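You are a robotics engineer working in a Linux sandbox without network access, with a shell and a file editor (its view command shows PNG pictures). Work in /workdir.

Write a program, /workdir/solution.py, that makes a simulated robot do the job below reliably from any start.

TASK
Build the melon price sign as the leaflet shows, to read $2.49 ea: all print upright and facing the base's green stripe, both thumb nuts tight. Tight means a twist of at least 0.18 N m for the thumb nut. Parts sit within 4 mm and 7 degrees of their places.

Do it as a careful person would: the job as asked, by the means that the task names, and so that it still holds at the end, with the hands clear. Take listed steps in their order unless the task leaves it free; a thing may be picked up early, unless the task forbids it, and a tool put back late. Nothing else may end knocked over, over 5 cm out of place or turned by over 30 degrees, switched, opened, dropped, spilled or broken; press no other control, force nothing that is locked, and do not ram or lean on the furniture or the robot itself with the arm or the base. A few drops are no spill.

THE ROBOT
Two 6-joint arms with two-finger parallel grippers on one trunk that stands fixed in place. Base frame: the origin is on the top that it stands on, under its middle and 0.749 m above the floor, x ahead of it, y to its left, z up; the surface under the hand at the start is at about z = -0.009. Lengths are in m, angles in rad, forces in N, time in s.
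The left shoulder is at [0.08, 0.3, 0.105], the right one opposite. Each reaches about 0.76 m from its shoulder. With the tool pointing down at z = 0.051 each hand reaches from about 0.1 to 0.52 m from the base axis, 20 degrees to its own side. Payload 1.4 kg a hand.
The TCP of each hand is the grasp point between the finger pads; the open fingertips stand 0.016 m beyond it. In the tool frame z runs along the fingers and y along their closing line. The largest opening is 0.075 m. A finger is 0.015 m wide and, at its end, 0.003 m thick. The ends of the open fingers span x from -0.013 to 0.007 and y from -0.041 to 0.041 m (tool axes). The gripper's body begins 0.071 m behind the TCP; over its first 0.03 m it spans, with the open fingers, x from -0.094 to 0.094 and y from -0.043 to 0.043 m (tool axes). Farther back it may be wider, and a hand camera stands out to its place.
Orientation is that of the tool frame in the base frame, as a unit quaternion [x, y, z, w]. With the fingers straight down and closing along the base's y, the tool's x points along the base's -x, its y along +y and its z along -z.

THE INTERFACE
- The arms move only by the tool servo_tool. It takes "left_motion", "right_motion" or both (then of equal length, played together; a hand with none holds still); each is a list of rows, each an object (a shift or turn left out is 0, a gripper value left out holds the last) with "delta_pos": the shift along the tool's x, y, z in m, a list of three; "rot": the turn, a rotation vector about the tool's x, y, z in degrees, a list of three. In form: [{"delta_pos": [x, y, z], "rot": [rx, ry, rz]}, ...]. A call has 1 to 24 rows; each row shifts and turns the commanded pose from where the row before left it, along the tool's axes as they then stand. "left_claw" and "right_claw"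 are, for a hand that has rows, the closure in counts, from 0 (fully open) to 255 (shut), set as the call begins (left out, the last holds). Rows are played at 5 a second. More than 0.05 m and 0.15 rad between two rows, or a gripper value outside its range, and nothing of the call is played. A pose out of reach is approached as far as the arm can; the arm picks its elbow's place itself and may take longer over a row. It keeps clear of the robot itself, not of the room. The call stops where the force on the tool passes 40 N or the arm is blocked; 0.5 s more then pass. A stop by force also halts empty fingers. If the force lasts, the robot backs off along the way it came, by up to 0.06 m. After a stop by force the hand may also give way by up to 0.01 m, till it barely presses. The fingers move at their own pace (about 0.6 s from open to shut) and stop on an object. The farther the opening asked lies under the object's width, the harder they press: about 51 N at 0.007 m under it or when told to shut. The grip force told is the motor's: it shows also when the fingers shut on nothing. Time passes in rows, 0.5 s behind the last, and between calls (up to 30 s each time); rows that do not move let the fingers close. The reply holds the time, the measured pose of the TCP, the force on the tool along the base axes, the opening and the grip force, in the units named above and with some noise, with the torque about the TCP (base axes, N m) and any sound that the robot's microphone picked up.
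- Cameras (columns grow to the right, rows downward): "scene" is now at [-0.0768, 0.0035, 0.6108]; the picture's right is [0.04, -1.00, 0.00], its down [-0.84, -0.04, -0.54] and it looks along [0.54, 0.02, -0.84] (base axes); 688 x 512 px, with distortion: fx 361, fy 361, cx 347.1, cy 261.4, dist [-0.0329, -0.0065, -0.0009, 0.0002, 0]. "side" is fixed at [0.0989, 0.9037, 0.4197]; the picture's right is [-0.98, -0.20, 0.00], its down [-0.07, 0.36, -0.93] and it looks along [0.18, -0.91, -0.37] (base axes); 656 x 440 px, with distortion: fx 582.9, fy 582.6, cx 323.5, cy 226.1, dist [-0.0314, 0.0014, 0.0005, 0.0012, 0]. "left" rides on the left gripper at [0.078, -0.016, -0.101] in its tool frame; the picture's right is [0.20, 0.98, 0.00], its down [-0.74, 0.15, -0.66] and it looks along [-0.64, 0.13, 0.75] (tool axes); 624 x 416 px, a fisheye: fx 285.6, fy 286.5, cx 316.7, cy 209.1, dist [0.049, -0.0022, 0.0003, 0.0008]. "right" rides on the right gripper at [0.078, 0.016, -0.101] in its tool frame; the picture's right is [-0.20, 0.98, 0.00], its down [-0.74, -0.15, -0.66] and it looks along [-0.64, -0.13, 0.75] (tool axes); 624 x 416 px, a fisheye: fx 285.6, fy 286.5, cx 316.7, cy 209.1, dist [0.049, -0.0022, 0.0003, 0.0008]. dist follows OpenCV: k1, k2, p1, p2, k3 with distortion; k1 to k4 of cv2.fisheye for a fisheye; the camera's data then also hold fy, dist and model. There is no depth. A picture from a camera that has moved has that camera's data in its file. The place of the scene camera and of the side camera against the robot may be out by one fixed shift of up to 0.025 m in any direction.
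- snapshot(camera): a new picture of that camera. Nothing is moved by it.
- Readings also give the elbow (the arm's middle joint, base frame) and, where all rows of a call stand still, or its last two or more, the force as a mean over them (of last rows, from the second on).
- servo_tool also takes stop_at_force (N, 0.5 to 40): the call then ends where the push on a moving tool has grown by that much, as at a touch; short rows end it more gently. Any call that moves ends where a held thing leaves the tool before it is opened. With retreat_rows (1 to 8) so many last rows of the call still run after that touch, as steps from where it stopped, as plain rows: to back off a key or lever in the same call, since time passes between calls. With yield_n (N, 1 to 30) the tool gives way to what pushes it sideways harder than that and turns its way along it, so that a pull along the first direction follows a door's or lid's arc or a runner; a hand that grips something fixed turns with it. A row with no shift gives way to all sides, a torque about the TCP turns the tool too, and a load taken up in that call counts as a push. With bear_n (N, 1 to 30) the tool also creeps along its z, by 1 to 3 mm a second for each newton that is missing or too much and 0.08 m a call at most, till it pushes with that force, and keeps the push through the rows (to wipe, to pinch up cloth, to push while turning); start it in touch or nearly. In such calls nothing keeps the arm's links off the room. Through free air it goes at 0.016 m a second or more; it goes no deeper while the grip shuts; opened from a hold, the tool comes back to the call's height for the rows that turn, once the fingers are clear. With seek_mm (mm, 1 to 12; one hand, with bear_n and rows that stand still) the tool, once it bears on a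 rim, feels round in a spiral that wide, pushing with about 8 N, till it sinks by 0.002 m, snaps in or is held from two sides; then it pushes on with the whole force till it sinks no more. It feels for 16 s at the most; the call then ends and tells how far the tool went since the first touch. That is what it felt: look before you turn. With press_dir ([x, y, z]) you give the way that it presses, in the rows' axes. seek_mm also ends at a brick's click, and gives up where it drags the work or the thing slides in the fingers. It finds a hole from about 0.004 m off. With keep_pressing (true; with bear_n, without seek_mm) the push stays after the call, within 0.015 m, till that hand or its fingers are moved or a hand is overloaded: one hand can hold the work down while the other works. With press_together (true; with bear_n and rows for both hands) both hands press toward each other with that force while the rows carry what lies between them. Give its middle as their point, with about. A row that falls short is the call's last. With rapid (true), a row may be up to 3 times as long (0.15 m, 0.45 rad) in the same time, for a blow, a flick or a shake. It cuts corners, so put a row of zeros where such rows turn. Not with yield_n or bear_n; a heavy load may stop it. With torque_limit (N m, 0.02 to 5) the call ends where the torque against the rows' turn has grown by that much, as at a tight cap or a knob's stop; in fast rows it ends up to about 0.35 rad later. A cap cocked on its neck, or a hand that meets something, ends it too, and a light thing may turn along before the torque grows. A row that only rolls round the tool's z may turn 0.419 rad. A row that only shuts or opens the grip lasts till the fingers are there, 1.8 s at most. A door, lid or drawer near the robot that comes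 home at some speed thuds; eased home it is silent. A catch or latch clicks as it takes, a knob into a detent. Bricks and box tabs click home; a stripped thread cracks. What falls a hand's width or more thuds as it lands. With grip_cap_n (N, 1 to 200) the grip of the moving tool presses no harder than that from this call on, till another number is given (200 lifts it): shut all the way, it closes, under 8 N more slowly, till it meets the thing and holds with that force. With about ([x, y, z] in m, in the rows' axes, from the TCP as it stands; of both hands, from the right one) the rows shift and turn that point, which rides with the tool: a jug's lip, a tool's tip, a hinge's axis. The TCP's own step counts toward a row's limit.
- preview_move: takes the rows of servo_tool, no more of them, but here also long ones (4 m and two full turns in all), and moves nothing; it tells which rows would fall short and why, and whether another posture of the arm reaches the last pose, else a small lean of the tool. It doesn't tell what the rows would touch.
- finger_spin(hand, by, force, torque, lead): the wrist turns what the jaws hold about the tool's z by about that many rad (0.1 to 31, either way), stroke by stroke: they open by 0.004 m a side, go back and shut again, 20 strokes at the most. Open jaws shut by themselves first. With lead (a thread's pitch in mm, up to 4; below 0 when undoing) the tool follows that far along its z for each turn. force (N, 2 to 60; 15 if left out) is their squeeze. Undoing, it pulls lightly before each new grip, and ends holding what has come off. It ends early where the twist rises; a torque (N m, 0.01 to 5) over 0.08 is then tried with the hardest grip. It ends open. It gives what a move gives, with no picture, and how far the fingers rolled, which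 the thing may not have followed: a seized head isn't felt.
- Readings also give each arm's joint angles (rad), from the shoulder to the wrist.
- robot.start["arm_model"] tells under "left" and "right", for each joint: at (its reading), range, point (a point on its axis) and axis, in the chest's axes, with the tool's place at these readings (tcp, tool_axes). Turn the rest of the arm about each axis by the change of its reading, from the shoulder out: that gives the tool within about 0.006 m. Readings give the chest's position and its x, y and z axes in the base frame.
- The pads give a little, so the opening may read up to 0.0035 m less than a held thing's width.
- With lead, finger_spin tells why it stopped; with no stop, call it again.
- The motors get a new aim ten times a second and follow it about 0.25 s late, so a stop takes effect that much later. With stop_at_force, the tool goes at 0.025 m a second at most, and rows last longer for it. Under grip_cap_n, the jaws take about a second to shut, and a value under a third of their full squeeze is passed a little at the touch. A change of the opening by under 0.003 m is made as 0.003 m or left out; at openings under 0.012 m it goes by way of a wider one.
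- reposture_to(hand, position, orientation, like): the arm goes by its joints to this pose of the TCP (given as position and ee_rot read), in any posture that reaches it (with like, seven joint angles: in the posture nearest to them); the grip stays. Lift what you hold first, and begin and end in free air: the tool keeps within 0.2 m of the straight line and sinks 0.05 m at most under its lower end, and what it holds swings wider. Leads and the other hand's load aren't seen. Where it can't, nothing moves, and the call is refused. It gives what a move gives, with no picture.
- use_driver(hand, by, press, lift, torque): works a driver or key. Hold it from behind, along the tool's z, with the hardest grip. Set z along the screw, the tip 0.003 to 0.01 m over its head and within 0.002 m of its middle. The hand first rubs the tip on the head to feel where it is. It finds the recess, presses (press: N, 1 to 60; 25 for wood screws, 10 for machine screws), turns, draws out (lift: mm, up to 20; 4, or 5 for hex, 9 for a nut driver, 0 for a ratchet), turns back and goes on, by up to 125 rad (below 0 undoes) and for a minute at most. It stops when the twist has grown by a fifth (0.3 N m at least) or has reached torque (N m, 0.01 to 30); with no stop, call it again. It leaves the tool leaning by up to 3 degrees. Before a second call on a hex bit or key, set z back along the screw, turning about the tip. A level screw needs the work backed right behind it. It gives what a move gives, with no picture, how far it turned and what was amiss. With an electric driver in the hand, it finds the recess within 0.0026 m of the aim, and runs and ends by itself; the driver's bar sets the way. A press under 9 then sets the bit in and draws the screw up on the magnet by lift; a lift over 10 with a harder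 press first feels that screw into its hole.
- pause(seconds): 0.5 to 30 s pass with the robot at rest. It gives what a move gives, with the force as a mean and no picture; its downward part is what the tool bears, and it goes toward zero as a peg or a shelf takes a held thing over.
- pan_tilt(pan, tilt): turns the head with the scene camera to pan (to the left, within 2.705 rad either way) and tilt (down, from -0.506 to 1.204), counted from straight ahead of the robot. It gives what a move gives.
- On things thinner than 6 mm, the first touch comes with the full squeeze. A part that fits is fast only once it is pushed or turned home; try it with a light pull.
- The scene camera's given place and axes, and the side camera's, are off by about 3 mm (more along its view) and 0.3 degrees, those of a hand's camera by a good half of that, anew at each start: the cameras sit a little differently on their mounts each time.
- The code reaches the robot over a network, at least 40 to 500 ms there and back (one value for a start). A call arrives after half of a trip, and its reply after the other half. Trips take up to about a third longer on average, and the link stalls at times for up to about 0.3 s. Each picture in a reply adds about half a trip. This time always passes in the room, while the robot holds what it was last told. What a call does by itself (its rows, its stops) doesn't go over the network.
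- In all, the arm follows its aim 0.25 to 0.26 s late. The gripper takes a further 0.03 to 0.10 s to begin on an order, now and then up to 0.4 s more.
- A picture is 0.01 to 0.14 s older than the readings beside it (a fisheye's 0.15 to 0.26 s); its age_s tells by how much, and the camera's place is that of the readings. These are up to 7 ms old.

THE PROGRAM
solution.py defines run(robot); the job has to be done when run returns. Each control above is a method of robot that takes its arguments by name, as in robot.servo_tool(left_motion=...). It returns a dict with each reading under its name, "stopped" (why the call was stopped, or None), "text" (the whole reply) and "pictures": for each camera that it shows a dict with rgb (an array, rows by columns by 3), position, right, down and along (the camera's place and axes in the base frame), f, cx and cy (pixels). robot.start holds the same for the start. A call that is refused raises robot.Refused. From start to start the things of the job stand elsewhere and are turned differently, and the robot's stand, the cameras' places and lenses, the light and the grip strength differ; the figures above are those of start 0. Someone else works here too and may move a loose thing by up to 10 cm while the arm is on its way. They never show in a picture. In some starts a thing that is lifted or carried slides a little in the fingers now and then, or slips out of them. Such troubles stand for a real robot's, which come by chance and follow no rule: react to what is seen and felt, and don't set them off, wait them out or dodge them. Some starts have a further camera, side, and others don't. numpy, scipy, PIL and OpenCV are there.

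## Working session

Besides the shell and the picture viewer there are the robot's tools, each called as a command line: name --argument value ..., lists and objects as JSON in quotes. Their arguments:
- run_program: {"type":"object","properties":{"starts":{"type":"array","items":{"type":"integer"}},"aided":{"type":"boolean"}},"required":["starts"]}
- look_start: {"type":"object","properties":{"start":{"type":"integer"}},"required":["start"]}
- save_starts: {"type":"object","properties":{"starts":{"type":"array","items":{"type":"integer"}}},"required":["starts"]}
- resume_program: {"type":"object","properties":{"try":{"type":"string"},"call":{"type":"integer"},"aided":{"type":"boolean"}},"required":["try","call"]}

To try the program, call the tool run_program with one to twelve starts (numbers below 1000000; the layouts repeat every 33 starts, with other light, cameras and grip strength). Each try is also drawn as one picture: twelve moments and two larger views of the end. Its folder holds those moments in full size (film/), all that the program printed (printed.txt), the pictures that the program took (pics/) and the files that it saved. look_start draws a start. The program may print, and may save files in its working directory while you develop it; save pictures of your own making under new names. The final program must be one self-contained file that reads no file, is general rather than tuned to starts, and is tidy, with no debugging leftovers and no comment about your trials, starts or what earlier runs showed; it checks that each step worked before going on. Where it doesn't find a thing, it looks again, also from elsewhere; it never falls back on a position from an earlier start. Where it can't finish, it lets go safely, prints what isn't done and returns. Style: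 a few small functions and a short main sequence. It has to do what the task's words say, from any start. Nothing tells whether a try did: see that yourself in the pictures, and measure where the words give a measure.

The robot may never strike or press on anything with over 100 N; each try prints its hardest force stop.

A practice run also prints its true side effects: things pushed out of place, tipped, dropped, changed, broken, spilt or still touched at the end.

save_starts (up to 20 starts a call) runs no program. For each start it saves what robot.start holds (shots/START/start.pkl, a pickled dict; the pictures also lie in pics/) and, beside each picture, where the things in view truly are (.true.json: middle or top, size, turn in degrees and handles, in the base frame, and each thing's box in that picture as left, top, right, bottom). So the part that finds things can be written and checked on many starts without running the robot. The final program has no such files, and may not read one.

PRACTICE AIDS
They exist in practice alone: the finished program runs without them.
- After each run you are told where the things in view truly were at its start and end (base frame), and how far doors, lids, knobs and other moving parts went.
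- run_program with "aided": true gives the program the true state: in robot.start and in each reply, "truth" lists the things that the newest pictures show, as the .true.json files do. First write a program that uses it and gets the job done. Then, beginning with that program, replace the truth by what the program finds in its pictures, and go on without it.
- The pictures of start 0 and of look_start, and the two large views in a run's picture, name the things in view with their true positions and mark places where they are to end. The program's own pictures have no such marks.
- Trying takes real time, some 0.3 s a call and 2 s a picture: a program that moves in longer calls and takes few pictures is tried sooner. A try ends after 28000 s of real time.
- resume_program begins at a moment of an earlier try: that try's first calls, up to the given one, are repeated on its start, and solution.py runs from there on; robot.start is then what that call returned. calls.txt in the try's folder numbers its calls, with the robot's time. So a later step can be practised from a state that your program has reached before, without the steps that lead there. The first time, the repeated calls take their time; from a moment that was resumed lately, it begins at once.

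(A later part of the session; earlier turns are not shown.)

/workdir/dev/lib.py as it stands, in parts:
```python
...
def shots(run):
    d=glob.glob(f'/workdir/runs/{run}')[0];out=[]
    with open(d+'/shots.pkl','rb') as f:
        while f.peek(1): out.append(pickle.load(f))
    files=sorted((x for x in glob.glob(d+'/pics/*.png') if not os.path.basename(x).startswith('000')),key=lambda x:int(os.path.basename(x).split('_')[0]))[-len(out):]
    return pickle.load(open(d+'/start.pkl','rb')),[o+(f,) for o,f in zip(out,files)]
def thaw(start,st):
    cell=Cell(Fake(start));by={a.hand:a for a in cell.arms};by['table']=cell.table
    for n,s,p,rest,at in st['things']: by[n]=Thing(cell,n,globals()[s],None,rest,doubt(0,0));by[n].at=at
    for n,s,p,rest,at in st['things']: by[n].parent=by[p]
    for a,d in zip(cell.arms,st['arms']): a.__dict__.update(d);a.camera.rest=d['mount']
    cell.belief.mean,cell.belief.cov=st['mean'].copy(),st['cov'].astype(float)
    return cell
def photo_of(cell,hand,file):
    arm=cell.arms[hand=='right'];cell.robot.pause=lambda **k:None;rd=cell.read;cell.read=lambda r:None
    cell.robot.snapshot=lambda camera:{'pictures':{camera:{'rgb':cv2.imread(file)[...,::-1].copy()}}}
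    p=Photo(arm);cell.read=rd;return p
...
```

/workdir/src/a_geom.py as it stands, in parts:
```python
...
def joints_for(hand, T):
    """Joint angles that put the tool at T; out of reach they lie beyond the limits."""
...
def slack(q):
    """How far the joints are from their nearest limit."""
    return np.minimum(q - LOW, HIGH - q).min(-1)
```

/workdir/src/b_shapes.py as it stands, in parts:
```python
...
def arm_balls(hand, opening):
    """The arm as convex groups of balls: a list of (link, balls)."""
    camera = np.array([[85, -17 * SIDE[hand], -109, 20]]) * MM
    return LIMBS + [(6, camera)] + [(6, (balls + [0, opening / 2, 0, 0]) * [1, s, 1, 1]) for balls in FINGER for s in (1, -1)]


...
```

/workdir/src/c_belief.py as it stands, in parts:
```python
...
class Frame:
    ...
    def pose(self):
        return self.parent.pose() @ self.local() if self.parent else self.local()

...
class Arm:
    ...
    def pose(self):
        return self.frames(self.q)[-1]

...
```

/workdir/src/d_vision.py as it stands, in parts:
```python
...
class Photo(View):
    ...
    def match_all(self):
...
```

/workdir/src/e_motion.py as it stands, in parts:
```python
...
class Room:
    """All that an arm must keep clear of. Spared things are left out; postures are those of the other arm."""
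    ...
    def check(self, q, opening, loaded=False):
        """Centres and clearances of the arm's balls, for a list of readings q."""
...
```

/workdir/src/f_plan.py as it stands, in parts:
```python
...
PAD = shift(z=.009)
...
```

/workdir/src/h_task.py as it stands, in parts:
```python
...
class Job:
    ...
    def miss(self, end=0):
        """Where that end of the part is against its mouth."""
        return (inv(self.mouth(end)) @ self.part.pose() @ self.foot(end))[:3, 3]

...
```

View /workdir/runs/015_start20/film.png

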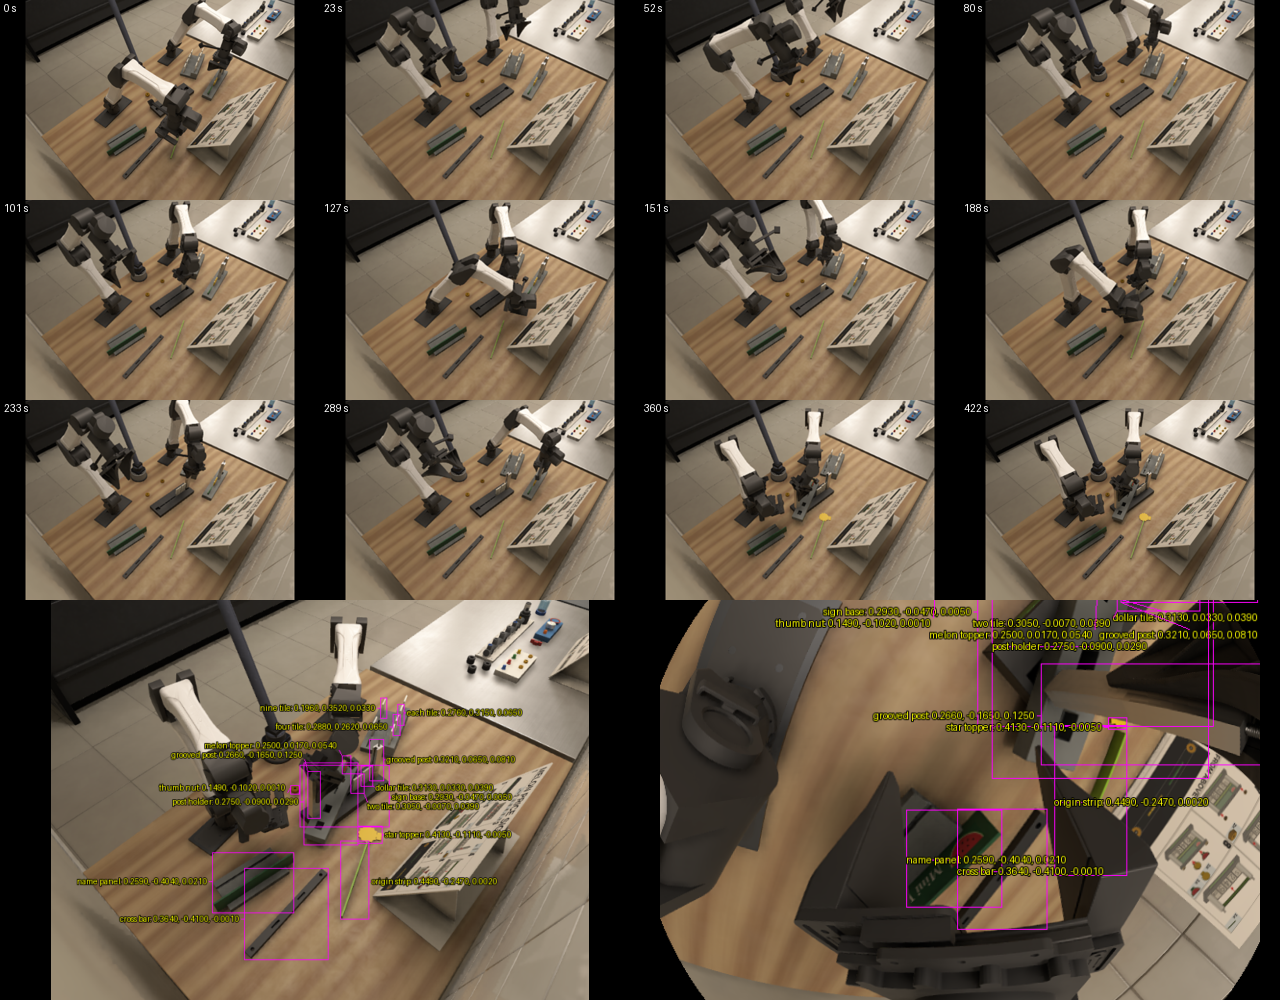

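```bash
cd /workdir && grep -A12 "PLAN post" runs/015_start8/log.txt | cut -c1-170 | head -90; echo; tail -25 runs/015_start0/log.txt | cut -c1-170; cat dev/show.py; cat dev/lib.py
```

```text
 267 PLAN post 1 call 198 [('left', [0.0, 0.095], -20)] 0.13
 278   pic 61 l [ 2.5  0.9 -0.3] base:60/77
 282   pic 62 l [-1.2 -0.8  0.4] base:43/73
 285   pic 63 l [-0.2 -0.4  0.7] eholder:81/183 base:35/51
 292 GRIP 17.60
 296   pic 64 l [ 0.1  0.  -0.1] post1:196/233 base:88/110
 296 PLAN post 1 call 219 [('left', [0.0, 0.094], -20)] 0.08
 303   pic 65 l [-0.3 -0.8 -0.1] post1:216/235 base:162/183
 303    .. [-4.   1.9 68.9] [-4.   2.  68.6] [-1.7, 3.1, -2.9] sd [0.3 0.2 0.2 0.3 0.2 0.2]
 316   pic 66 l [ 0.1 -0.2  0.4] post1:189/235 base:124/165
 319   pic 67 r [-0.4 -0.5 -0.4] base:362/393 post1:347/377
 319    .. [-1.3 -2.9  7.1] [-1.4 -2.8  6.9] [1.4, -2.9, 1.6] sd [0.2 0.2 0.1 0.2 0.1 0.1]
 319 STEP (0,)
 324   pic 68 l [-0.3 -0.5 -0.3] post1:197/235 base:136/162
 326   pic 69 r [ 0.1  0.  -0.1] base:360/391 post1:362/388
 326    .. [-1.3 -2.3  1.3] [-1.3 -2.2  1.1] [-1.6, 2.1, -3.2] sd [0.2 0.1 0.1 0.2 0.1 0.1]
 331   pic 70 l [0.2 0.5 0.1] post1:195/231 base:133/174
 333   pic 71 r [ 0.1 -0.  -0. ] base:356/392 post1:357/390
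 333    .. [-0.2  0.8  2.5] [-0.2  0.8  2.4] [0.8, -1.9, -0.3] sd [0.2 0.1 0.1 0.2 0.1 0.1]
--
 388 PLAN post 2 call 298 [('right', [0.0, 0.06], -35)] 0.10
 400   pic 90 r [-0.4  0.2 -0.2] 
 406   pic 91 r [0.1 0.1 0.3] 
 413   pic 92 r [-0.3 -0.4 -0.4] 
 420 GRIP 17.60
 425   pic 93 r [ 0.3  0.1 -0.1] post2:185/277 tholder:30/94 rtopper:23/64
 425 PLAN post 2 call 324 [('right', [0.002, 0.066], -38), ('left', [0.0, 0.025], -120), ('right', [0.0, 0.095], -15)] 0.87
 430   pic 94 r [-0.   0.   0.1] post2:181/274
 435 heard: thud, thud
 437   pic 95 l [-0.8 -0.9 -0.1] post2:146/158
 441   pic 96 l [-0.3  0.2 -0.6] post2:152/173
 444   pic 97 l [-1.3  0.1 -0. ] post2:137/168
 450 GRIP 23.60
 454   pic 98 l [-0. -0. -0.] post2:108/134
 454 PLAN post 2 call 346 [('left', [-0.0, 0.025], -119), ('right', [0.0, 0.095], -20)] 0.68
 462   pic 99 l [-0.  -1.9 -0.1] post2:118/134 base:70/79
 470   pic 100 r [-1.3 -0.1  0.4] post2:375/392 base:12/12
 474   pic 101 r [-1.2 -1.3 -0.6] post2:380/395
 479   pic 102 r [0.7 0.9 0.7] post2:388/416
 485 GRIP 23.80
 490   pic 103 r [-0.3  0.6  0.3] post2:243/264
 490 PLAN post 2 call 371 [('right', [0.0, 0.097], -20)] 0.06
 501   pic 104 r [-0.5  0.2  0.2] base:197/207 post2:214/262 tholder:46/115 rtopper:4/35 ntopper:1/40
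 501    .. [ 1.5 -0.6 65.6] [ 1.5 -0.8 65.6] [-0.5, 0.6, 0.5] sd [0.2 0.4 0.2 0.2 0.4 0.2]
 518   pic 105 r [ 0.1 -0.3  0.2] post2:220/264 base:188/189 tholder:24/69 rtopper:4/15 ntopper:3/45
 520   pic 106 l [-0.5 -0.1  0.2] base:199/276 post1:2/15 post2:211/275 tholder:8/27 rtopper:3/19
 520    .. [-0.8  0.5 10.8] [-0.8  0.5 10.8] [1.5, -0.1, -0.1] sd [0.1 0.3 0.2 0.1 0.3 0.2]
 520 STEP (0,)
 526   pic 107 r [0.  0.4 0.1] post2:219/262 base:189/194 rtopper:4/20 ntopper:4/45
 528   pic 108 l [ 0.   0.1 -0. ] base:193/275 post1:2/15 post2:208/279 tholder:8/27 rtopper:2/19
 528    .. [1.1 0.7 3.5] [1.1 0.7 3.6] [0.4, -1.0, -0.5] sd [0.1 0.3 0.1 0.1 0.2 0.1]
 533   pic 109 r [-0.2  0.  -0.1] post2:224/262 base:190/200 tholder:34/69 rtopper:5/20 ntopper:4/46
 535    moved post 2 [ 88.  278.   71.7 281. ] [-0.   1.9 -2.2 29.   1.3 19.1]
 535   pic 110 l [ 0.1 -0.  -0.1] base:193/274 post1:2/15 post2:246/281 tholder:7/27 rtopper:1/21

 231   pic 57 l [-0.1  0.2 -0.3] base:141/210 tile2.:102/110
 233   pic 58 r [-0.  0.  0.] base:213/271 tile2.:58/66
 233    .. [ -0.6  -0.3 -11.6] [ -0.6  -0.3 -11.7] [0.8, -2.3, 5.5] sd [0.3 0.1 0.1 0.3 0.1 0.2]
 238   pic 59 l [ 0.4 -0.3  0.6] base:118/173
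 239   pic 60 r [-0. -0.  0.] base:218/276
 239 SITS [ -0.4   0.  -11.8] [ -0.4   0.  -11.5]
 239 PLAN post 1 call 199 [('left', [0.0, 0.095], -35)] 0.11
 254   pic 61 l [-0.1 -0.  -0. ] ntopper:8/26 eholder:5/11 tile3.:4/14 base:8/14
 302   pic 62 l [-0.  -0.2 -0.1] 
 382   pic 63 l [ 0.5 -0.1  0.2] 
 403 GRIP 0.00
 408 Traceback (most recent call last):
  File "solution.py", line 1452, in run
    try: (nut_test if job.part.shape is NUT else seat)(fetch(cell, job), job)
                                                       ~~~~~^^^^^^^^^^^
  File "solution.py", line 1133, in fetch
    pick(arm, job.part, *grip)
    ~~~~^^^^^^^^^^^^^^^^^^^^^^
  File "solution.py", line 1073, in pick
    take_hold(arm, part, grasp, width)
    ~~~~~~~~~^^^^^^^^^^^^^^^^^^^^^^^^^
  File "solution.py", line 1066, in take_hold
    raise Setback(f'the {part.name} is not between the fingers')
<run_path>.Setback: the post 1 is not between the fingers

from lib import *
os.system('rm -f /workdir/view/g.png')
# show.py run k cols pics... ; k>2 crops round the tool
run,k,cols=sys.argv[1],int(sys.argv[2]),int(sys.argv[3]);start,S=shots(run);ims=[]
for a in sys.argv[4:]:
    n,*name=a.split(':');h,st,tr,f=S[int(n)-1];cell=thaw(start,st);p=photo_of(cell,h,f)
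    if not os.environ.get('PRE'):
        p.match_all()
    im=overlay(p,k)
    if k>2:
        X=p.arm.pose()@[0,0,.035,1] if not name else cell.things[name[0]].pose()@[*(np.array(eval(name[1]))/1000 if len(name)>1 else (0,0,0)),1]
        u=p.pixels(X[None,:3])[0][0]*k;im=cv2.getRectSubPix(im,(560,480),(int(u[0])-.5,int(u[1])-.5))
    im=im[::-1,::-1].copy();cv2.putText(im,n+h[0],(5,20),0,.7,(255,0,0),2);ims.append(im)
save('g.png',mont(ims,cols))
import os; os.environ['OMP_NUM_THREADS']='1'; os.environ['OPENBLAS_NUM_THREADS']='1'
import sys,glob,pickle,json,time; sys.path.insert(0,'/workdir/dev')
from mont import load,truth,mont,save,crop
for _f in sorted(glob.glob('/workdir/src/*.py')): exec(compile(open(_f).read(),_f,'exec'))
np.set_printoptions(precision=2,suppress=True,linewidth=170)
cv2.setNumThreads(1)
def note(*a): pass
class Fake:
    class Refused(Exception): pass
    def __init__(s,n): s.start=load(n) if isinstance(n,int) else n
def shots(run):
    d=glob.glob(f'/workdir/runs/{run}')[0];out=[]
    with open(d+'/shots.pkl','rb') as f:
        while f.peek(1): out.append(pickle.load(f))
    files=sorted((x for x in glob.glob(d+'/pics/*.png') if not os.path.basename(x).startswith('000')),key=lambda x:int(os.path.basename(x).split('_')[0]))[-len(out):]
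    return pickle.load(open(d+'/start.pkl','rb')),[o+(f,) for o,f in zip(out,files)]
def thaw(start,st):
    cell=Cell(Fake(start));by={a.hand:a for a in cell.arms};by['table']=cell.table
    for n,s,p,rest,at in st['things']: by[n]=Thing(cell,n,globals()[s],None,rest,doubt(0,0));by[n].at=at
    for n,s,p,rest,at in st['things']: by[n].parent=by[p]
    for a,d in zip(cell.arms,st['arms']): a.__dict__.update(d);a.camera.rest=d['mount']
    cell.belief.mean,cell.belief.cov=st['mean'].copy(),st['cov'].astype(float)
    return cell
def photo_of(cell,hand,file):
    arm=cell.arms[hand=='right'];cell.robot.pause=lambda **k:None;rd=cell.read;cell.read=lambda r:None
    cell.robot.snapshot=lambda camera:{'pictures':{camera:{'rgb':cv2.imread(file)[...,::-1].copy()}}}
    p=Photo(arm);cell.read=rd;return p
def overlay(p,k=2,mask=True):
    im=(255*(p.rgb/255.)**.7).astype(np.uint8)
    im=cv2.resize(im,None,fx=k,fy=k,interpolation=cv2.INTER_CUBIC)
    if mask: cv2.drawContours(im,[c*k for c in cv2.findContours(1-np.max([c[0] for c in p.covers],0),1,1)[0]],-1,(0,0,255))
    if p.cell.things:
        for u in p.edges(list(p.cell.things.values()))[0]:
            x,y=((u+.5)*k-.5).round().astype(int);im[y:y+1+(k>2),x:x+1+(k>2)]=(255,0,255)
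    return im
def survey_of(run):
    """A fresh cell with the survey pictures of a run."""
    start,S=shots(run);st=dict(S[2][1]);st['things']=[];cell=thaw(start,st);P=[]
    for h,st,tr,f in S[2:16]:
        for a,d in zip(cell.arms,st['arms']): a.__dict__.update(d)
        P.append(photo_of(cell,h,f))
    return cell,P,S
```

View /workdir/runs/015_start8/film.png

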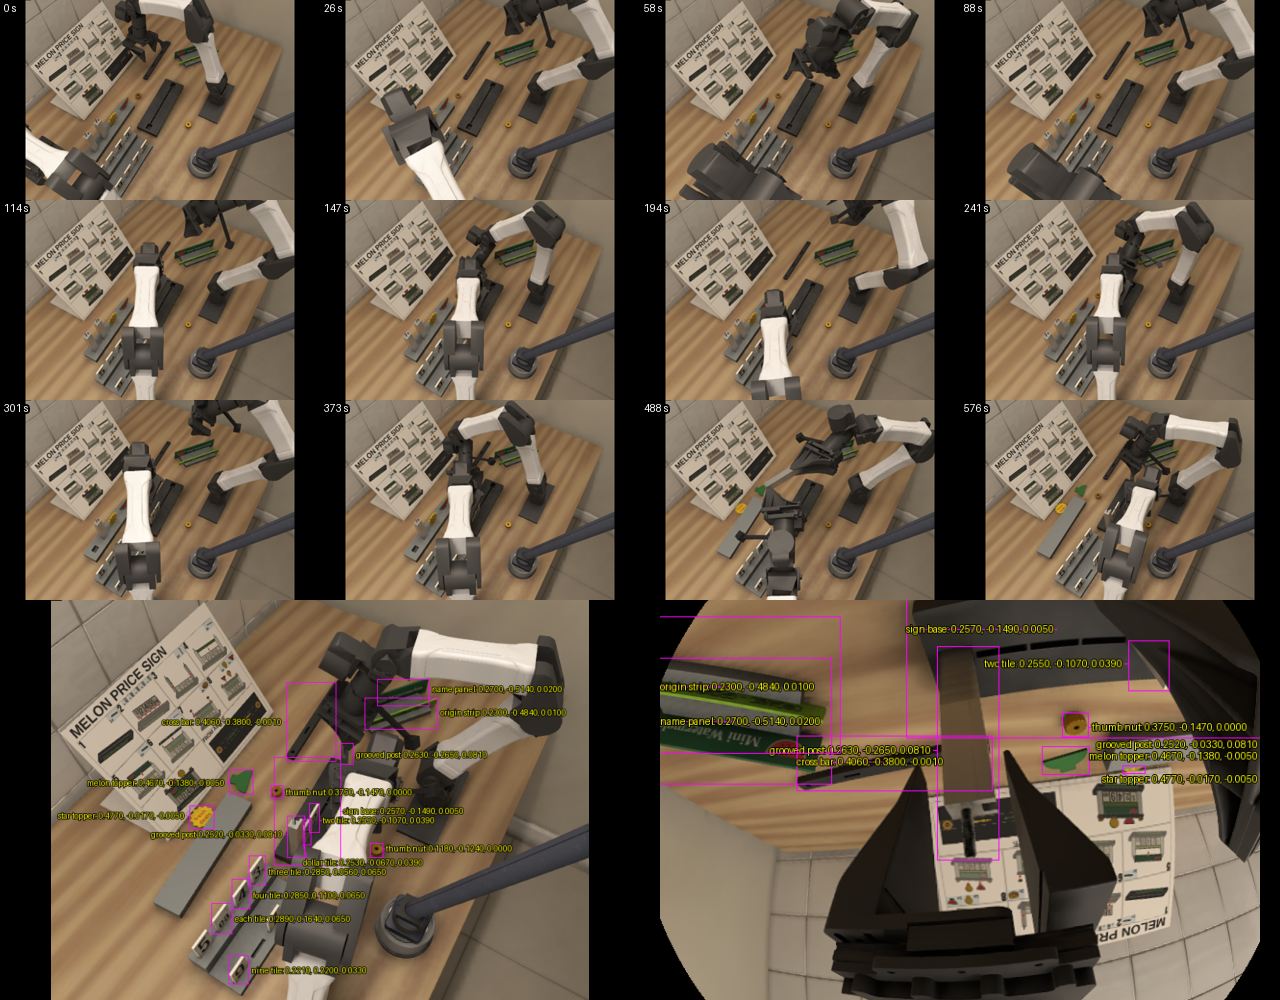

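```bash
cd /workdir/dev && cat > tr.py <<'E'
from lib import *
# tr.py run name pics
start,S=shots(sys.argv[1])
for n in sys.argv[3:]:
    h,st,tr,f=S[int(n)-1]
    print(n,h,st['calls'],[(t['name'][:9],t['centre'],t['yaw'],t['tilt']) for t in tr if any(k in t['name'] for k in sys.argv[2].split(','))])
E
python tr.py 015_start20 post 57 58 76 77 78 79 80; python tr.py 015_start8 post 63 64 91 92 93 94 95; PRE=1 python show.py 015_start20 3 2 "58:post 1:(0,0,0)" "77:post 2:(-20,0,20)" "78:post 2:(-20,0,20)" "79:post 2:(-20,0,20)"; sed -n 268,280p ../runs/015_start20/calls.txt | cut -c1-400
```

```text
57 left 190 [('grooved p', [0.445, 0.318, 0.081], -88.0, 0), ('grooved p', [0.447, 0.258, 0.081], -88.0, 0), ('post hold', [0.448, 0.216, 0.005], -88.0, 0)]
58 left 198 [('grooved p', [0.443, 0.318, 0.112], -88.0, 0), ('grooved p', [0.446, 0.258, 0.081], -88.0, 0), ('post hold', [0.448, 0.216, 0.005], -88.0, 0)]
76 left 259 [('grooved p', [0.321, 0.066, 0.081], -104.0, 0), ('grooved p', [0.446, 0.258, 0.081], -88.0, 0), ('post hold', [0.448, 0.216, 0.005], -88.0, 0)]
77 left 265 [('grooved p', [0.321, 0.066, 0.081], -104.0, 0), ('grooved p', [0.446, 0.258, 0.081], -88.0, 0), ('post hold', [0.448, 0.216, 0.005], -88.0, 0)]
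78 left 269 [('grooved p', [0.321, 0.066, 0.081], -104.0, 0), ('grooved p', [0.446, 0.258, 0.081], -88.0, 0), ('post hold', [0.448, 0.216, 0.005], -88.0, 0)]
79 left 278 [('grooved p', [0.321, 0.066, 0.081], -104.0, 0), ('grooved p', [0.445, 0.266, 0.091], -88.0, 6), ('post hold', [0.445, 0.216, 0.015], -88.0, 1)]
80 left 283 [('grooved p', [0.321, 0.065, 0.081], -104.0, 0), ('grooved p', [0.268, -0.156, 0.154], 76.0, 7), ('post hold', [0.275, -0.09, 0.029], 103.0, 0)]
63 left 210 [('grooved p', [0.384, 0.15, 0.081], -89.0, 0), ('grooved p', [0.385, 0.09, 0.081], -89.0, 0)]
64 left 219 [('grooved p', [0.383, 0.15, 0.114], -89.0, 1), ('grooved p', [0.385, 0.09, 0.081], -89.0, 0)]
91 right 309 [('grooved p', [0.252, -0.033, 0.081], -87.0, 0), ('grooved p', [0.385, 0.09, 0.081], -89.0, 0), ('post hold', [0.386, 0.048, 0.005], -89.0, 0)]
92 right 315 [('grooved p', [0.252, -0.033, 0.081], -87.0, 0), ('grooved p', [0.385, 0.09, 0.081], -89.0, 0), ('post hold', [0.386, 0.048, 0.005], -89.0, 0)]
93 right 324 [('grooved p', [0.252, -0.033, 0.081], -87.0, 0), ('grooved p', [0.38, 0.091, 0.093], -89.0, 9), ('post hold', [0.377, 0.039, 0.019], -89.0, 3)]
94 right 327 [('grooved p', [0.252, -0.033, 0.081], -87.0, 0), ('grooved p', [0.376, -0.004, 0.361], -121.0, 34), ('post hold', [0.329, -0.001, 0.283], -124.0, 36)]
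95 left 331 [('grooved p', [0.252, -0.033, 0.081], -87.0, 0), ('grooved p', [0.369, -0.006, 0.378], -121.0, 35)]
268 294.6 s pause
269 294.6 s snapshot
270 295.8 s servo_tool
271 296.6 s servo_tool
272 297.4 s servo_tool
273 298.2 s servo_tool
274 299.8 s servo_tool
275 301.2 s servo_tool
276 302.4 s servo_tool
277 303.4 s pause
278 303.5 s snapshot
279 305.4 s servo_tool
280 311.0 s servo_tool
```

View /workdir/view/g.png

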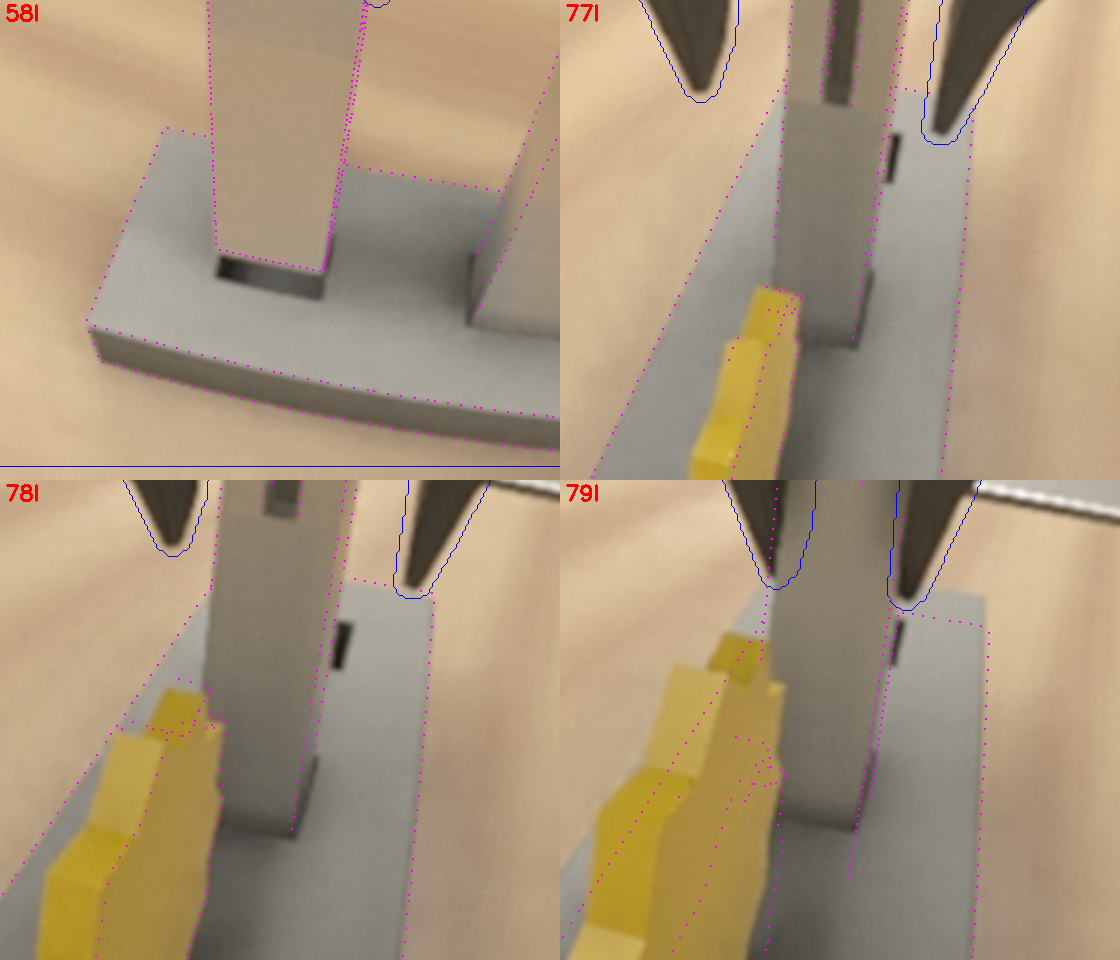

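```bash
cd /workdir/dev && cat > q.py <<'E'
from lib import *
start,S=shots(sys.argv[1])
for n in sys.argv[2:]:
    h,st,tr,f=S[int(n)-1];cell=thaw(start,st);a=cell.arms[h=='right'];T=a.pose()
    print(n,h,'q',a.q,'aim-q',np.degrees(joints_for(h,a.aim)-a.q),'pad',(T@PAD)[:3,3]*1000,'z',T[:3,2],'miss',np.degrees(a.miss()))
E
python q.py 015_start20 57 58 77 78 79; python q.py 015_start8 63 64 91 92 93;  python q.py 015_start0 61 62 63; sed -n 200,290p ../runs/015_start0/calls.txt | tr '\n' ' ' | cut -c1-900
```

```text
57 left q [ 0.03  0.33  1.48  1.06  0.03 -0.04] aim-q [-0.04  1.12 -0.16  0.04 -0.03 -0.07] pad [443.15 316.36 106.45] z [ 0.27  0.01 -0.96] miss [ 0.21  0.59  0.07  0.53 -1.78  1.93]
58 left q [ 0.03  0.35  1.38  1.14  0.03 -0.04] aim-q [ 0.05  0.87 -1.73  1.08 -0.15 -0.21] pad [443.57 316.96 122.7 ] z [ 0.26  0.01 -0.97] miss [ 0.11  0.62  0.07  0.52 -1.75  1.91]
77 left q [-0.27  0.55  1.23  1.51  0.48  1.87] aim-q [ 0.36  0.17 -1.31  0.71  0.03 -0.22] pad [445.17 234.04  88.83] z [-0.02  0.45 -0.89] miss [ 0.1   0.73  0.06  0.04 -2.26  1.92]
78 left q [-0.29  0.58  1.27  1.49  0.61  1.92] aim-q [-0.4   0.93  0.15 -0.24  0.44  0.28] pad [447.08 252.55  71.96] z [-0.01  0.57 -0.82] miss [ 0.35  0.78  0.08  0.02 -2.23  1.92]
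79 left q [-0.28  0.58  1.28  1.49  0.61  1.9 ] aim-q [ 0.25 -0.34 -1.85  1.31 -0.27  0.08] pad [445.56 257.4   72.91] z [-0.02  0.58 -0.82] miss [ 0.22  0.72  0.09 -0.13 -2.19  2.07]
63 left q [-0.38  0.22  1.61  1.13 -0.33 -1.13] aim-q [-0.48  0.48  0.59 -0.36  0.26  0.32] pad [382.6  156.43 105.49] z [ 0.01 -0.34 -0.94] miss [ 0.5   0.16  0.53  2.27  0.19 -1.15]
64 left q [-0.39  0.23  1.52  1.22 -0.33 -1.12] aim-q [ 0.04  0.03 -0.65  0.4   0.22  0.11] pad [380.76 153.34 125.09] z [ 0.   -0.34 -0.94] miss [ 0.12  0.19  0.54  2.23  0.17 -1.05]
91 right q [0.75 0.59 1.21 0.91 0.43 0.82] aim-q [-0.22  0.8  -1.49  0.75 -0.17 -0.16] pad [383.17  68.21  89.72] z [-0.02  0.57 -0.82] miss [-0.07  0.52  0.29 -0.64  1.42 -4.05]
92 right q [0.78 0.63 1.22 0.84 0.42 0.79] aim-q [ 0.22  1.13 -0.06 -0.31 -0.39 -0.66] pad [382.47  84.92  70.02] z [-0.01  0.57 -0.82] miss [-0.32  0.56  0.31 -0.65  1.39 -4.09]
93 right q [0.79 0.68 1.11 0.95 0.42 0.77] aim-q [ 0.06 -0.55 -2.21 -0.21 -0.38 -0.15] pad [377.15  87.35  77.52] z [-0.04  0.55 -0.84] miss [-0.23  0.55  0.3  -0.65  1.35 -4.06]
61 left q [ 2.39  0.32  1.47  3.19 -0.31 -1.83] aim-q [-146.42   16.72  -24.95 -100.12   52.79  186.98] pad [-13.18 380.84 413.54] z [ 0.89 -0.4   0.23] miss [ 0.23 -0.63 -0.1  -0.84 -0.36  0.25]
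62 left q [ 1.44  0.61  0.96 -1.08 -0.89 -1.27] aim-q [-93.35   0.66   6.45 143.16  86.91 156.08] pad [226.35 797.39 581.32] z [0.8  0.16 0.57] miss [ 0.04 -0.75 -0.29 -1.99 -0.17  0.29]
63 left q [ 0.15  0.39  0.91  0.82  0.89 -1.4 ] aim-q [-17.1   13.73  15.85  30.22 -17.41 160.59] pad [488.5  530.17 402.78] z [ 0.44  0.85 -0.3 ] miss [ 0.01 -0.66 -0.28 -2.02 -0.2   0.29]
200 242.8 s servo_tool 201 244.0 s servo_tool 202 249.9 s servo_tool 203 251.9 s servo_tool 204 252.8 s servo_tool 205 253.9 s pause 206 254.0 s snapshot 207 255.5 s servo_tool 208 256.6 s servo_tool 209 257.4 s servo_tool 210 262.5 s servo_tool 211 263.3 s servo_tool 212 264.2 s servo_tool 213 265.1 s servo_tool 214 266.9 s servo_tool 215 267.9 s servo_tool 216 273.4 s servo_tool 217 274.2 s servo_tool 218 275.1 s servo_tool 219 278.4 s servo_tool 220 279.2 s servo_tool 221 280.0 s servo_tool 222 283.2 s servo_tool 223 284.3 s servo_tool 224 285.1 s servo_tool 225 286.2 s servo_tool 226 288.2 s servo_tool 227 292.1 s servo_tool 228 297.5 s servo_tool 229 298.9 s servo_tool 230 299.7 s servo_tool 231 300.5 s servo_tool 232 301.7 s pause 233 301.8 s snapshot 234 307.4 s servo_tool 235 310.7 s servo_tool 236 311.5 s servo_tool 237 312.6 s servo_tool 238 313.6 s servo_tool 239 314.4 s servo
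```

```bash
cd /workdir && ls runs/015_start0 runs/015_start0/pics | head -20; tail -22 runs/015_start29/log.txt | cut -c1-170; tail -22 runs/015_start6/log.txt | cut -c1-170; tail -22 runs/015_start8/log.txt | cut -c1-170; cat dev/t3.py dev/dry.py; cat runs/015_start0/pics/*61_left.json | head -c 1500
```

```text
runs/015_start0:
calls.txt
film
film.png
log.txt
pics
printed.txt
shots.pkl
solution.py
start.pkl

runs/015_start0/pics:
000_left.json
000_left.png
000_right.json
000_right.png
000_scene.json
000_scene.png
000_side.json
000_side.png
  File "solution.py", line 1452, in run
    try: (nut_test if job.part.shape is NUT else seat)(fetch(cell, job), job)
                                                       ~~~~~^^^^^^^^^^^
  File "solution.py", line 1133, in fetch
    pick(arm, job.part, *grip)
    ~~~~^^^^^^^^^^^^^^^^^^^^^^
  File "solution.py", line 1073, in pick
    take_hold(arm, part, grasp, width)
    ~~~~~~~~~^^^^^^^^^^^^^^^^^^^^^^^^^
  File "solution.py", line 1053, in take_hold
    open_to(arm, width + SPARE)
    ~~~~~~~^^^^^^^^^^^^^^^^^^^^
  File "solution.py", line 851, in open_to
    make_way(arm, [arm.other().q])
    ~~~~~~~~^^^^^^^^^^^^^^^^^^^^^^
  File "solution.py", line 845, in make_way
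    travel(arm, best)
    ~~~~~~^^^^^^^^^^^
  File "solution.py", line 828, in travel
    raise Setback(f'no free way for the {arm.hand} arm')
<run_path>.Setback: no free way for the right arm

  74 None
  74 PLAN tile $ call 50 [('right', [0.007, 0.055], -35), ('left', [0.0, 0.017], -140), ('right', [0.0, 0.054], -5)] 0.74
  89   pic 17 r [ 0.6 -2.7  0.3] 
  92   pic 18 r [0.1 1.8 0.6] 
  96   pic 19 r [-0.4 -0.7 -0.3] 
 102 GRIP 4.20
 106   pic 20 r [1.  0.4 0.8] tile$:110/120
 106 PLAN tile $ call 72 [('right', [0.006, 0.056], -36), ('left', [0.0, 0.017], -140), ('right', [0.0, 0.054], -5)] 0.69
 110 Traceback (most recent call last):
  File "solution.py", line 1452, in run
    try: (nut_test if job.part.shape is NUT else seat)(fetch(cell, job), job)
                                                       ~~~~~^^^^^^^^^^^
  File "solution.py", line 1140, in fetch
    hand_over(arm.other(), job.part, *rest[0][1:])
    ~~~~~~~~~^^^^^^^^^^^^^^^^^^^^^^^^^^^^^^^^^^^^^
  File "solution.py", line 1093, in hand_over
    travel(giver, meeting)
    ~~~~~~^^^^^^^^^^^^^^^^
  File "solution.py", line 828, in travel
    raise Setback(f'no free way for the {arm.hand} arm')
<run_path>.Setback: no free way for the right arm

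 563 push -24.37 [ -0.1  -0.2 -19.4]
 564 push -28.37 [ -0.4  -1.1 -19.7]
 566   pic 119 r [-0.   0.  -0.3] base:221/230 post2:203/232 rtopper:10/25 ntopper:19/46
 568   pic 120 l [ 0. -0. -0.] base:184/272 post1:2/16 post2:170/227 tholder:4/24 rtopper:4/21
 568    .. [ -0.1  -0.8 -19.5] [ -0.1  -0.9 -19.4] [-0.4, 0.7, 10.6] sd [0.1 0.3 0.1 0.1 0.2 0.1]
 573   pic 121 r [ 0.1 -0.1  0.4] base:181/187 tholder:26/58 ntopper:3/42
 575   pic 122 l [ 0. -0. -0.] base:184/272 post1:2/16 tholder:6/24 rtopper:3/21
 575 SITS [  0.1   0.7 -19. ] [  0.1   0.5 -18.9]
 575 Traceback (most recent call last):
  File "solution.py", line 1452, in run
    try: (nut_test if job.part.shape is NUT else seat)(fetch(cell, job), job)
                                                       ~~~~~^^^^^^^^^^^
  File "solution.py", line 1131, in fetch
    (arm, *grip), *rest = plan(cell, job)
                          ~~~~^^^^^^^^^^^
  File "solution.py", line 1370, in plan
    t = time.process_time(); c = _plan(cell, job)
                                 ~~~~~^^^^^^^^^^^
  File "solution.py", line 987, in plan
    raise Setback(f'no grasp for the {part.name}')
<run_path>.Setback: no grasp for the origin strip

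import sys; sys.argv=['','[]']
exec(open('/workdir/dev/dry.py').read())
def why(arm,part,way):
    poses,widths,_=grasps_of(part.shape);room=Room(arm,[part],postures=[])
    q=[arm.joints(T@poses) for T in way]+[arm.joints(way[0]@poses@STANDOFFS[-1])];s=np.min([slack(x) for x in q],0)
    G=np.min([room.check(x,widths[0]+SPARE)[1] for x in q],0)
    for k in np.argsort(-np.minimum(s/10,G.min(1)))[:4]: print(arm.hand,(poses[k]@PAD)[[0,2],3]*1000,np.degrees(np.arctan2(poses[k,2,0],-poses[k,2,2])).round(),'slack %.3f gap %.1f'%(s[k],G[k].min()*1000),G[k].argmin(),q[0][k])
for n in (2,21,15):
    cell=Cell(Sim(n));cell.read(cell.robot.start);from_truth(cell);J=jobs_of(cell.things);b=cell.things['base'];print(n,{k:t.middle()[:2].round(2).tolist() for k,t in cell.things.items() if t.root() is t})
    for job in J[:12 if n!=15 else 7]: job.part.attach(b,inv(b.pose())@job.seat(),doubt(1,1))
    for a in cell.arms:
        if n!=15: why(a,J[12].part,J[12].way()[:-1])
        else: why(a,J[7].part,shift(z=np.array([0,.015]))@J[7].part.pose())
"""Kinematic dry run: ideal arm, no pictures."""
exec(open("/workdir/dev/lib.py").read())
import traceback
os.chdir('/tmp');exec(open('/workdir/dev/hooks.py').read())
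class Sim:
    class Refused(Exception): pass
    def __init__(s,n):
        s.start=load(n);s.start['truth']=truth(n);c=Cell(Fake(n));s.T={a.hand:a.aim for a in c.arms};s.w={h:.075 for h in SIDE};s.t=0;s.calls=0;s.q={a.hand:a.q for a in c.arms}
    def reply(s):
        r=dict(stopped=None,time=s.t,text='');s.calls+=1
        for h in SIDE:
            c=joints_for(h,s.T[h]);q=s.q[h]=np.clip(s.q[h],c-FRICTION*.8,c+FRICTION*.8);k=SIDE[h]
            r.update({h+'_joint angles':[-k*q[0],q[1],0,q[2],q[3],k*q[4]+PI/2,k*q[5]],h+'_position':links(h,q)[-1][:3,3],h+'_grip_width':s.w[h],h+'_wrist_torque':[0,0,0],h+'_contact_force':[0,0,0]})
        return r
    def pause(s,seconds): s.t+=seconds;return s.reply()
    def servo_tool(s,**k):
        for h in SIDE:
            for r in k.get(h+'_motion',[]):
                assert norm(r['delta_pos'])<=.05 and np.radians(norm(r.get('rot',0)))<=.15,r
                s.T[h]=s.T[h]@twist(np.r_[r['delta_pos'],np.radians(r.get('rot',[0,0,0]))]);s.t+=.2
            if h+'_claw' in k: s.w[h]=.075*(1-k[h+'_claw']/255) or s.width
        s.t+=.7;return s.reply()
class Blind(View):
    def __init__(s,arm): s.arm,s.cell=arm,arm.cell;s.expected=collections.defaultdict(lambda:50);s.found=s.expected;arm.cell.robot.t+=.8
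    def share(s,t): return 1
look=lambda arm,*a,**k:Blind(arm)
_th=take_hold
def take_hold(arm,part,grasp,width): arm.cell.robot.width=width;return _th(arm,part,grasp,width)
def push_home(arm,job): steer(arm,job.tool(shift(z=-job.depth)));return True
align_cameras=None
def note(*a):
    if a[0]=='PLAN' and cell.things[a[1]].parent not in cell.arms: print(a[1].replace('tile ','').replace(' ','')[:5]+':'+'>'.join(h[0]+str(t) for h,_,t in a[4]),end=' ',flush=True)
for n in eval(sys.argv[1]):
    t=time.time();cell=Cell(Sim(n));cell.read(cell.robot.start);from_truth(cell);raise_arms(cell);print(n,end=' ')
    for job in jobs_of(cell.things):
        try: seat(fetch(cell,job),job)
        except Setback as e:
            tb=e.__traceback__
            while tb.tb_next: tb=tb.tb_next
            L=tb.tb_frame.f_locals;info=''
            if 'begin' in L: info=[[sorted(set(np.degrees(np.arctan2(L['poses'][np.isfinite(c),2,0],-L['poses'][np.isfinite(c),2,2])).round().astype(int).tolist())) for c in L[k]] for k in('begin','finish')];info=[[x[:1]+x[-1:] for x in y] for y in info]
            if 'path' in L:
                a=L['arm'];g=Room(a).check(np.array([a.q,L['q']]),a.opening,True)[1];info=a.q,L['q'],g.min(1)*1000,g.argmin(1),g.shape[1]
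            print('\n   !!',job.part.name,e,info,[f.name for f in traceback.extract_tb(e.__traceback__)[1:]]);b=cell.things['base'];job.part.attach(b,inv(b.pose())@job.seat(),doubt(1,1))
            for a in cell.arms: a.drive([PARK])
    print('sim %d s, cpu %d s'%(cell.robot.t,time.time()-t))cat: 'runs/015_start0/pics/*61_left.json': No such file or directory
```

```bash
cd /workdir/dev && cat > r1.py <<'E'
from lib import *
def state(run,n):
    start,S=shots(run);h,st,tr,f=S[n-1];cell=thaw(start,st);photo_of(cell,h,f).match_all();return cell
names=[f'{l}:{np.round(b[:3]*1000).astype(int).tolist()}' for l,B in arm_balls('right',0)[1:] for b in B]
def worst(a,q,k=4):
    g=Room(a).check(np.array([q]),a.opening,True)[1][0]
    return [(names[i] if i<len(names) else 'load',round(g[i]*1000,1).item()) for i in np.argsort(g)[:k]]
if __name__=='__main__':
    c=state('015_start6',20);a=c.arms[1];print(a.q,slack(a.q),worst(a,a.q),c.arms[0].q)
    start,S=shots('015_start29');c=state('015_start29',len(S));a=c.arms[1];print(a.q,slack(a.q),a.opening,worst(a,a.q),c.arms[0].q)
    c=state('015_start0',60)
    for a in c.arms: print(a.q,slack(a.q),a.opening,worst(a,a.q))
E
python r1.py; grep -B8 Traceback ../runs/015_start29/log.txt | cut -c1-170; sed -n 196,206p ../runs/015_start0/calls.txt; ls ../runs/015_start0/pics | tail -8; ls ../runs/015_start0/film
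```

```text
[1.36 0.91 0.68 0.93 0.15 0.23] 0.37589702142599585 [('load', 14.2), ('load', 14.3), ('load', 14.5), ('load', 14.6)] [ 1.03 -0.61  1.45  1.48 -0.02  0.  ]
[-0.46 -0.42  1.84  2.92 -0.17  1.75] -1.3822870971478143 0.0751 [('6:[-44, 0, -140]', -60.3), ('6:[-44, 0, -115]', -52.4), ('6:[-46, 26, -87]', -31.9), ('6:[-80, 26, -88]', -31.0)] [-1.15  0.78  0.8   1.34 -0.08 -0.44]
[-0.93  0.42  1.4   1.07 -0.24 -0.7 ] 0.4649028464209015 0.0221 [('6:[5, 2, 14]', 14.8), ('6:[5, -2, 14]', 16.3), ('6:[-4, 2, 14]', 17.7), ('6:[-4, -2, 14]', 19.1)]
[0.27 0.38 1.69 1.06 0.33 0.72] 0.47061620692891504 0.0749 [('6:[5, 2, 9]', 25.9), ('6:[4, 3, 3]', 26.1), ('6:[5, 2, 14]', 26.9), ('6:[4, 4, -5]', 28.1)]
 201 push -21.88 [ -1.2  -0.1 -14. ]
 202   pic 38 l [-0.5  0.1 -0.4] base:166/211 tile$:101/101
 205   pic 39 r [0. 0. 0.] base:26/61 eholder:7/24
 205    .. [ -1.7  -0.2 -13.3] [ -1.7  -0.3 -13.9] [2.3, -5.1, 6.0] sd [0.4 0.2 0.5 0.4 0.2 0.4]
 211   pic 40 l [ 0.3 -0.1  0.5] base:154/180
 213   pic 41 r [ 0.2 -0.1  0. ] base:36/60 eholder:2/24
 213 SITS [ -0.4  -0.1 -11.9] [ -0.4  -0.1 -11.9]
 213 PLAN tile 2. call 139 [('right', [0.0, 0.054], -20), ('left', [0.0, 0.017], -120), ('right', [0.0, 0.054], 0)] 0.74
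 220 Traceback (most recent call last):
196 237.8 s pause
197 237.9 s snapshot
198 239.3 s pause
199 239.4 s snapshot
200 242.8 s servo_tool
201 244.0 s servo_tool
202 249.9 s servo_tool
203 251.9 s servo_tool
204 252.8 s servo_tool
205 253.9 s pause
206 254.0 s snapshot
228_right.json
228_right.png
236_left.json
236_left.png
266_left.json
266_left.png
306_left.json
306_left.png
00_0s.png
01_23s.png
02_46s.png
03_77s.png
04_102s.png
05_123s.png
06_154s.png
07_184s.png
08_230s.png
09_288s.png
10_347s.png
11_408s.png
```

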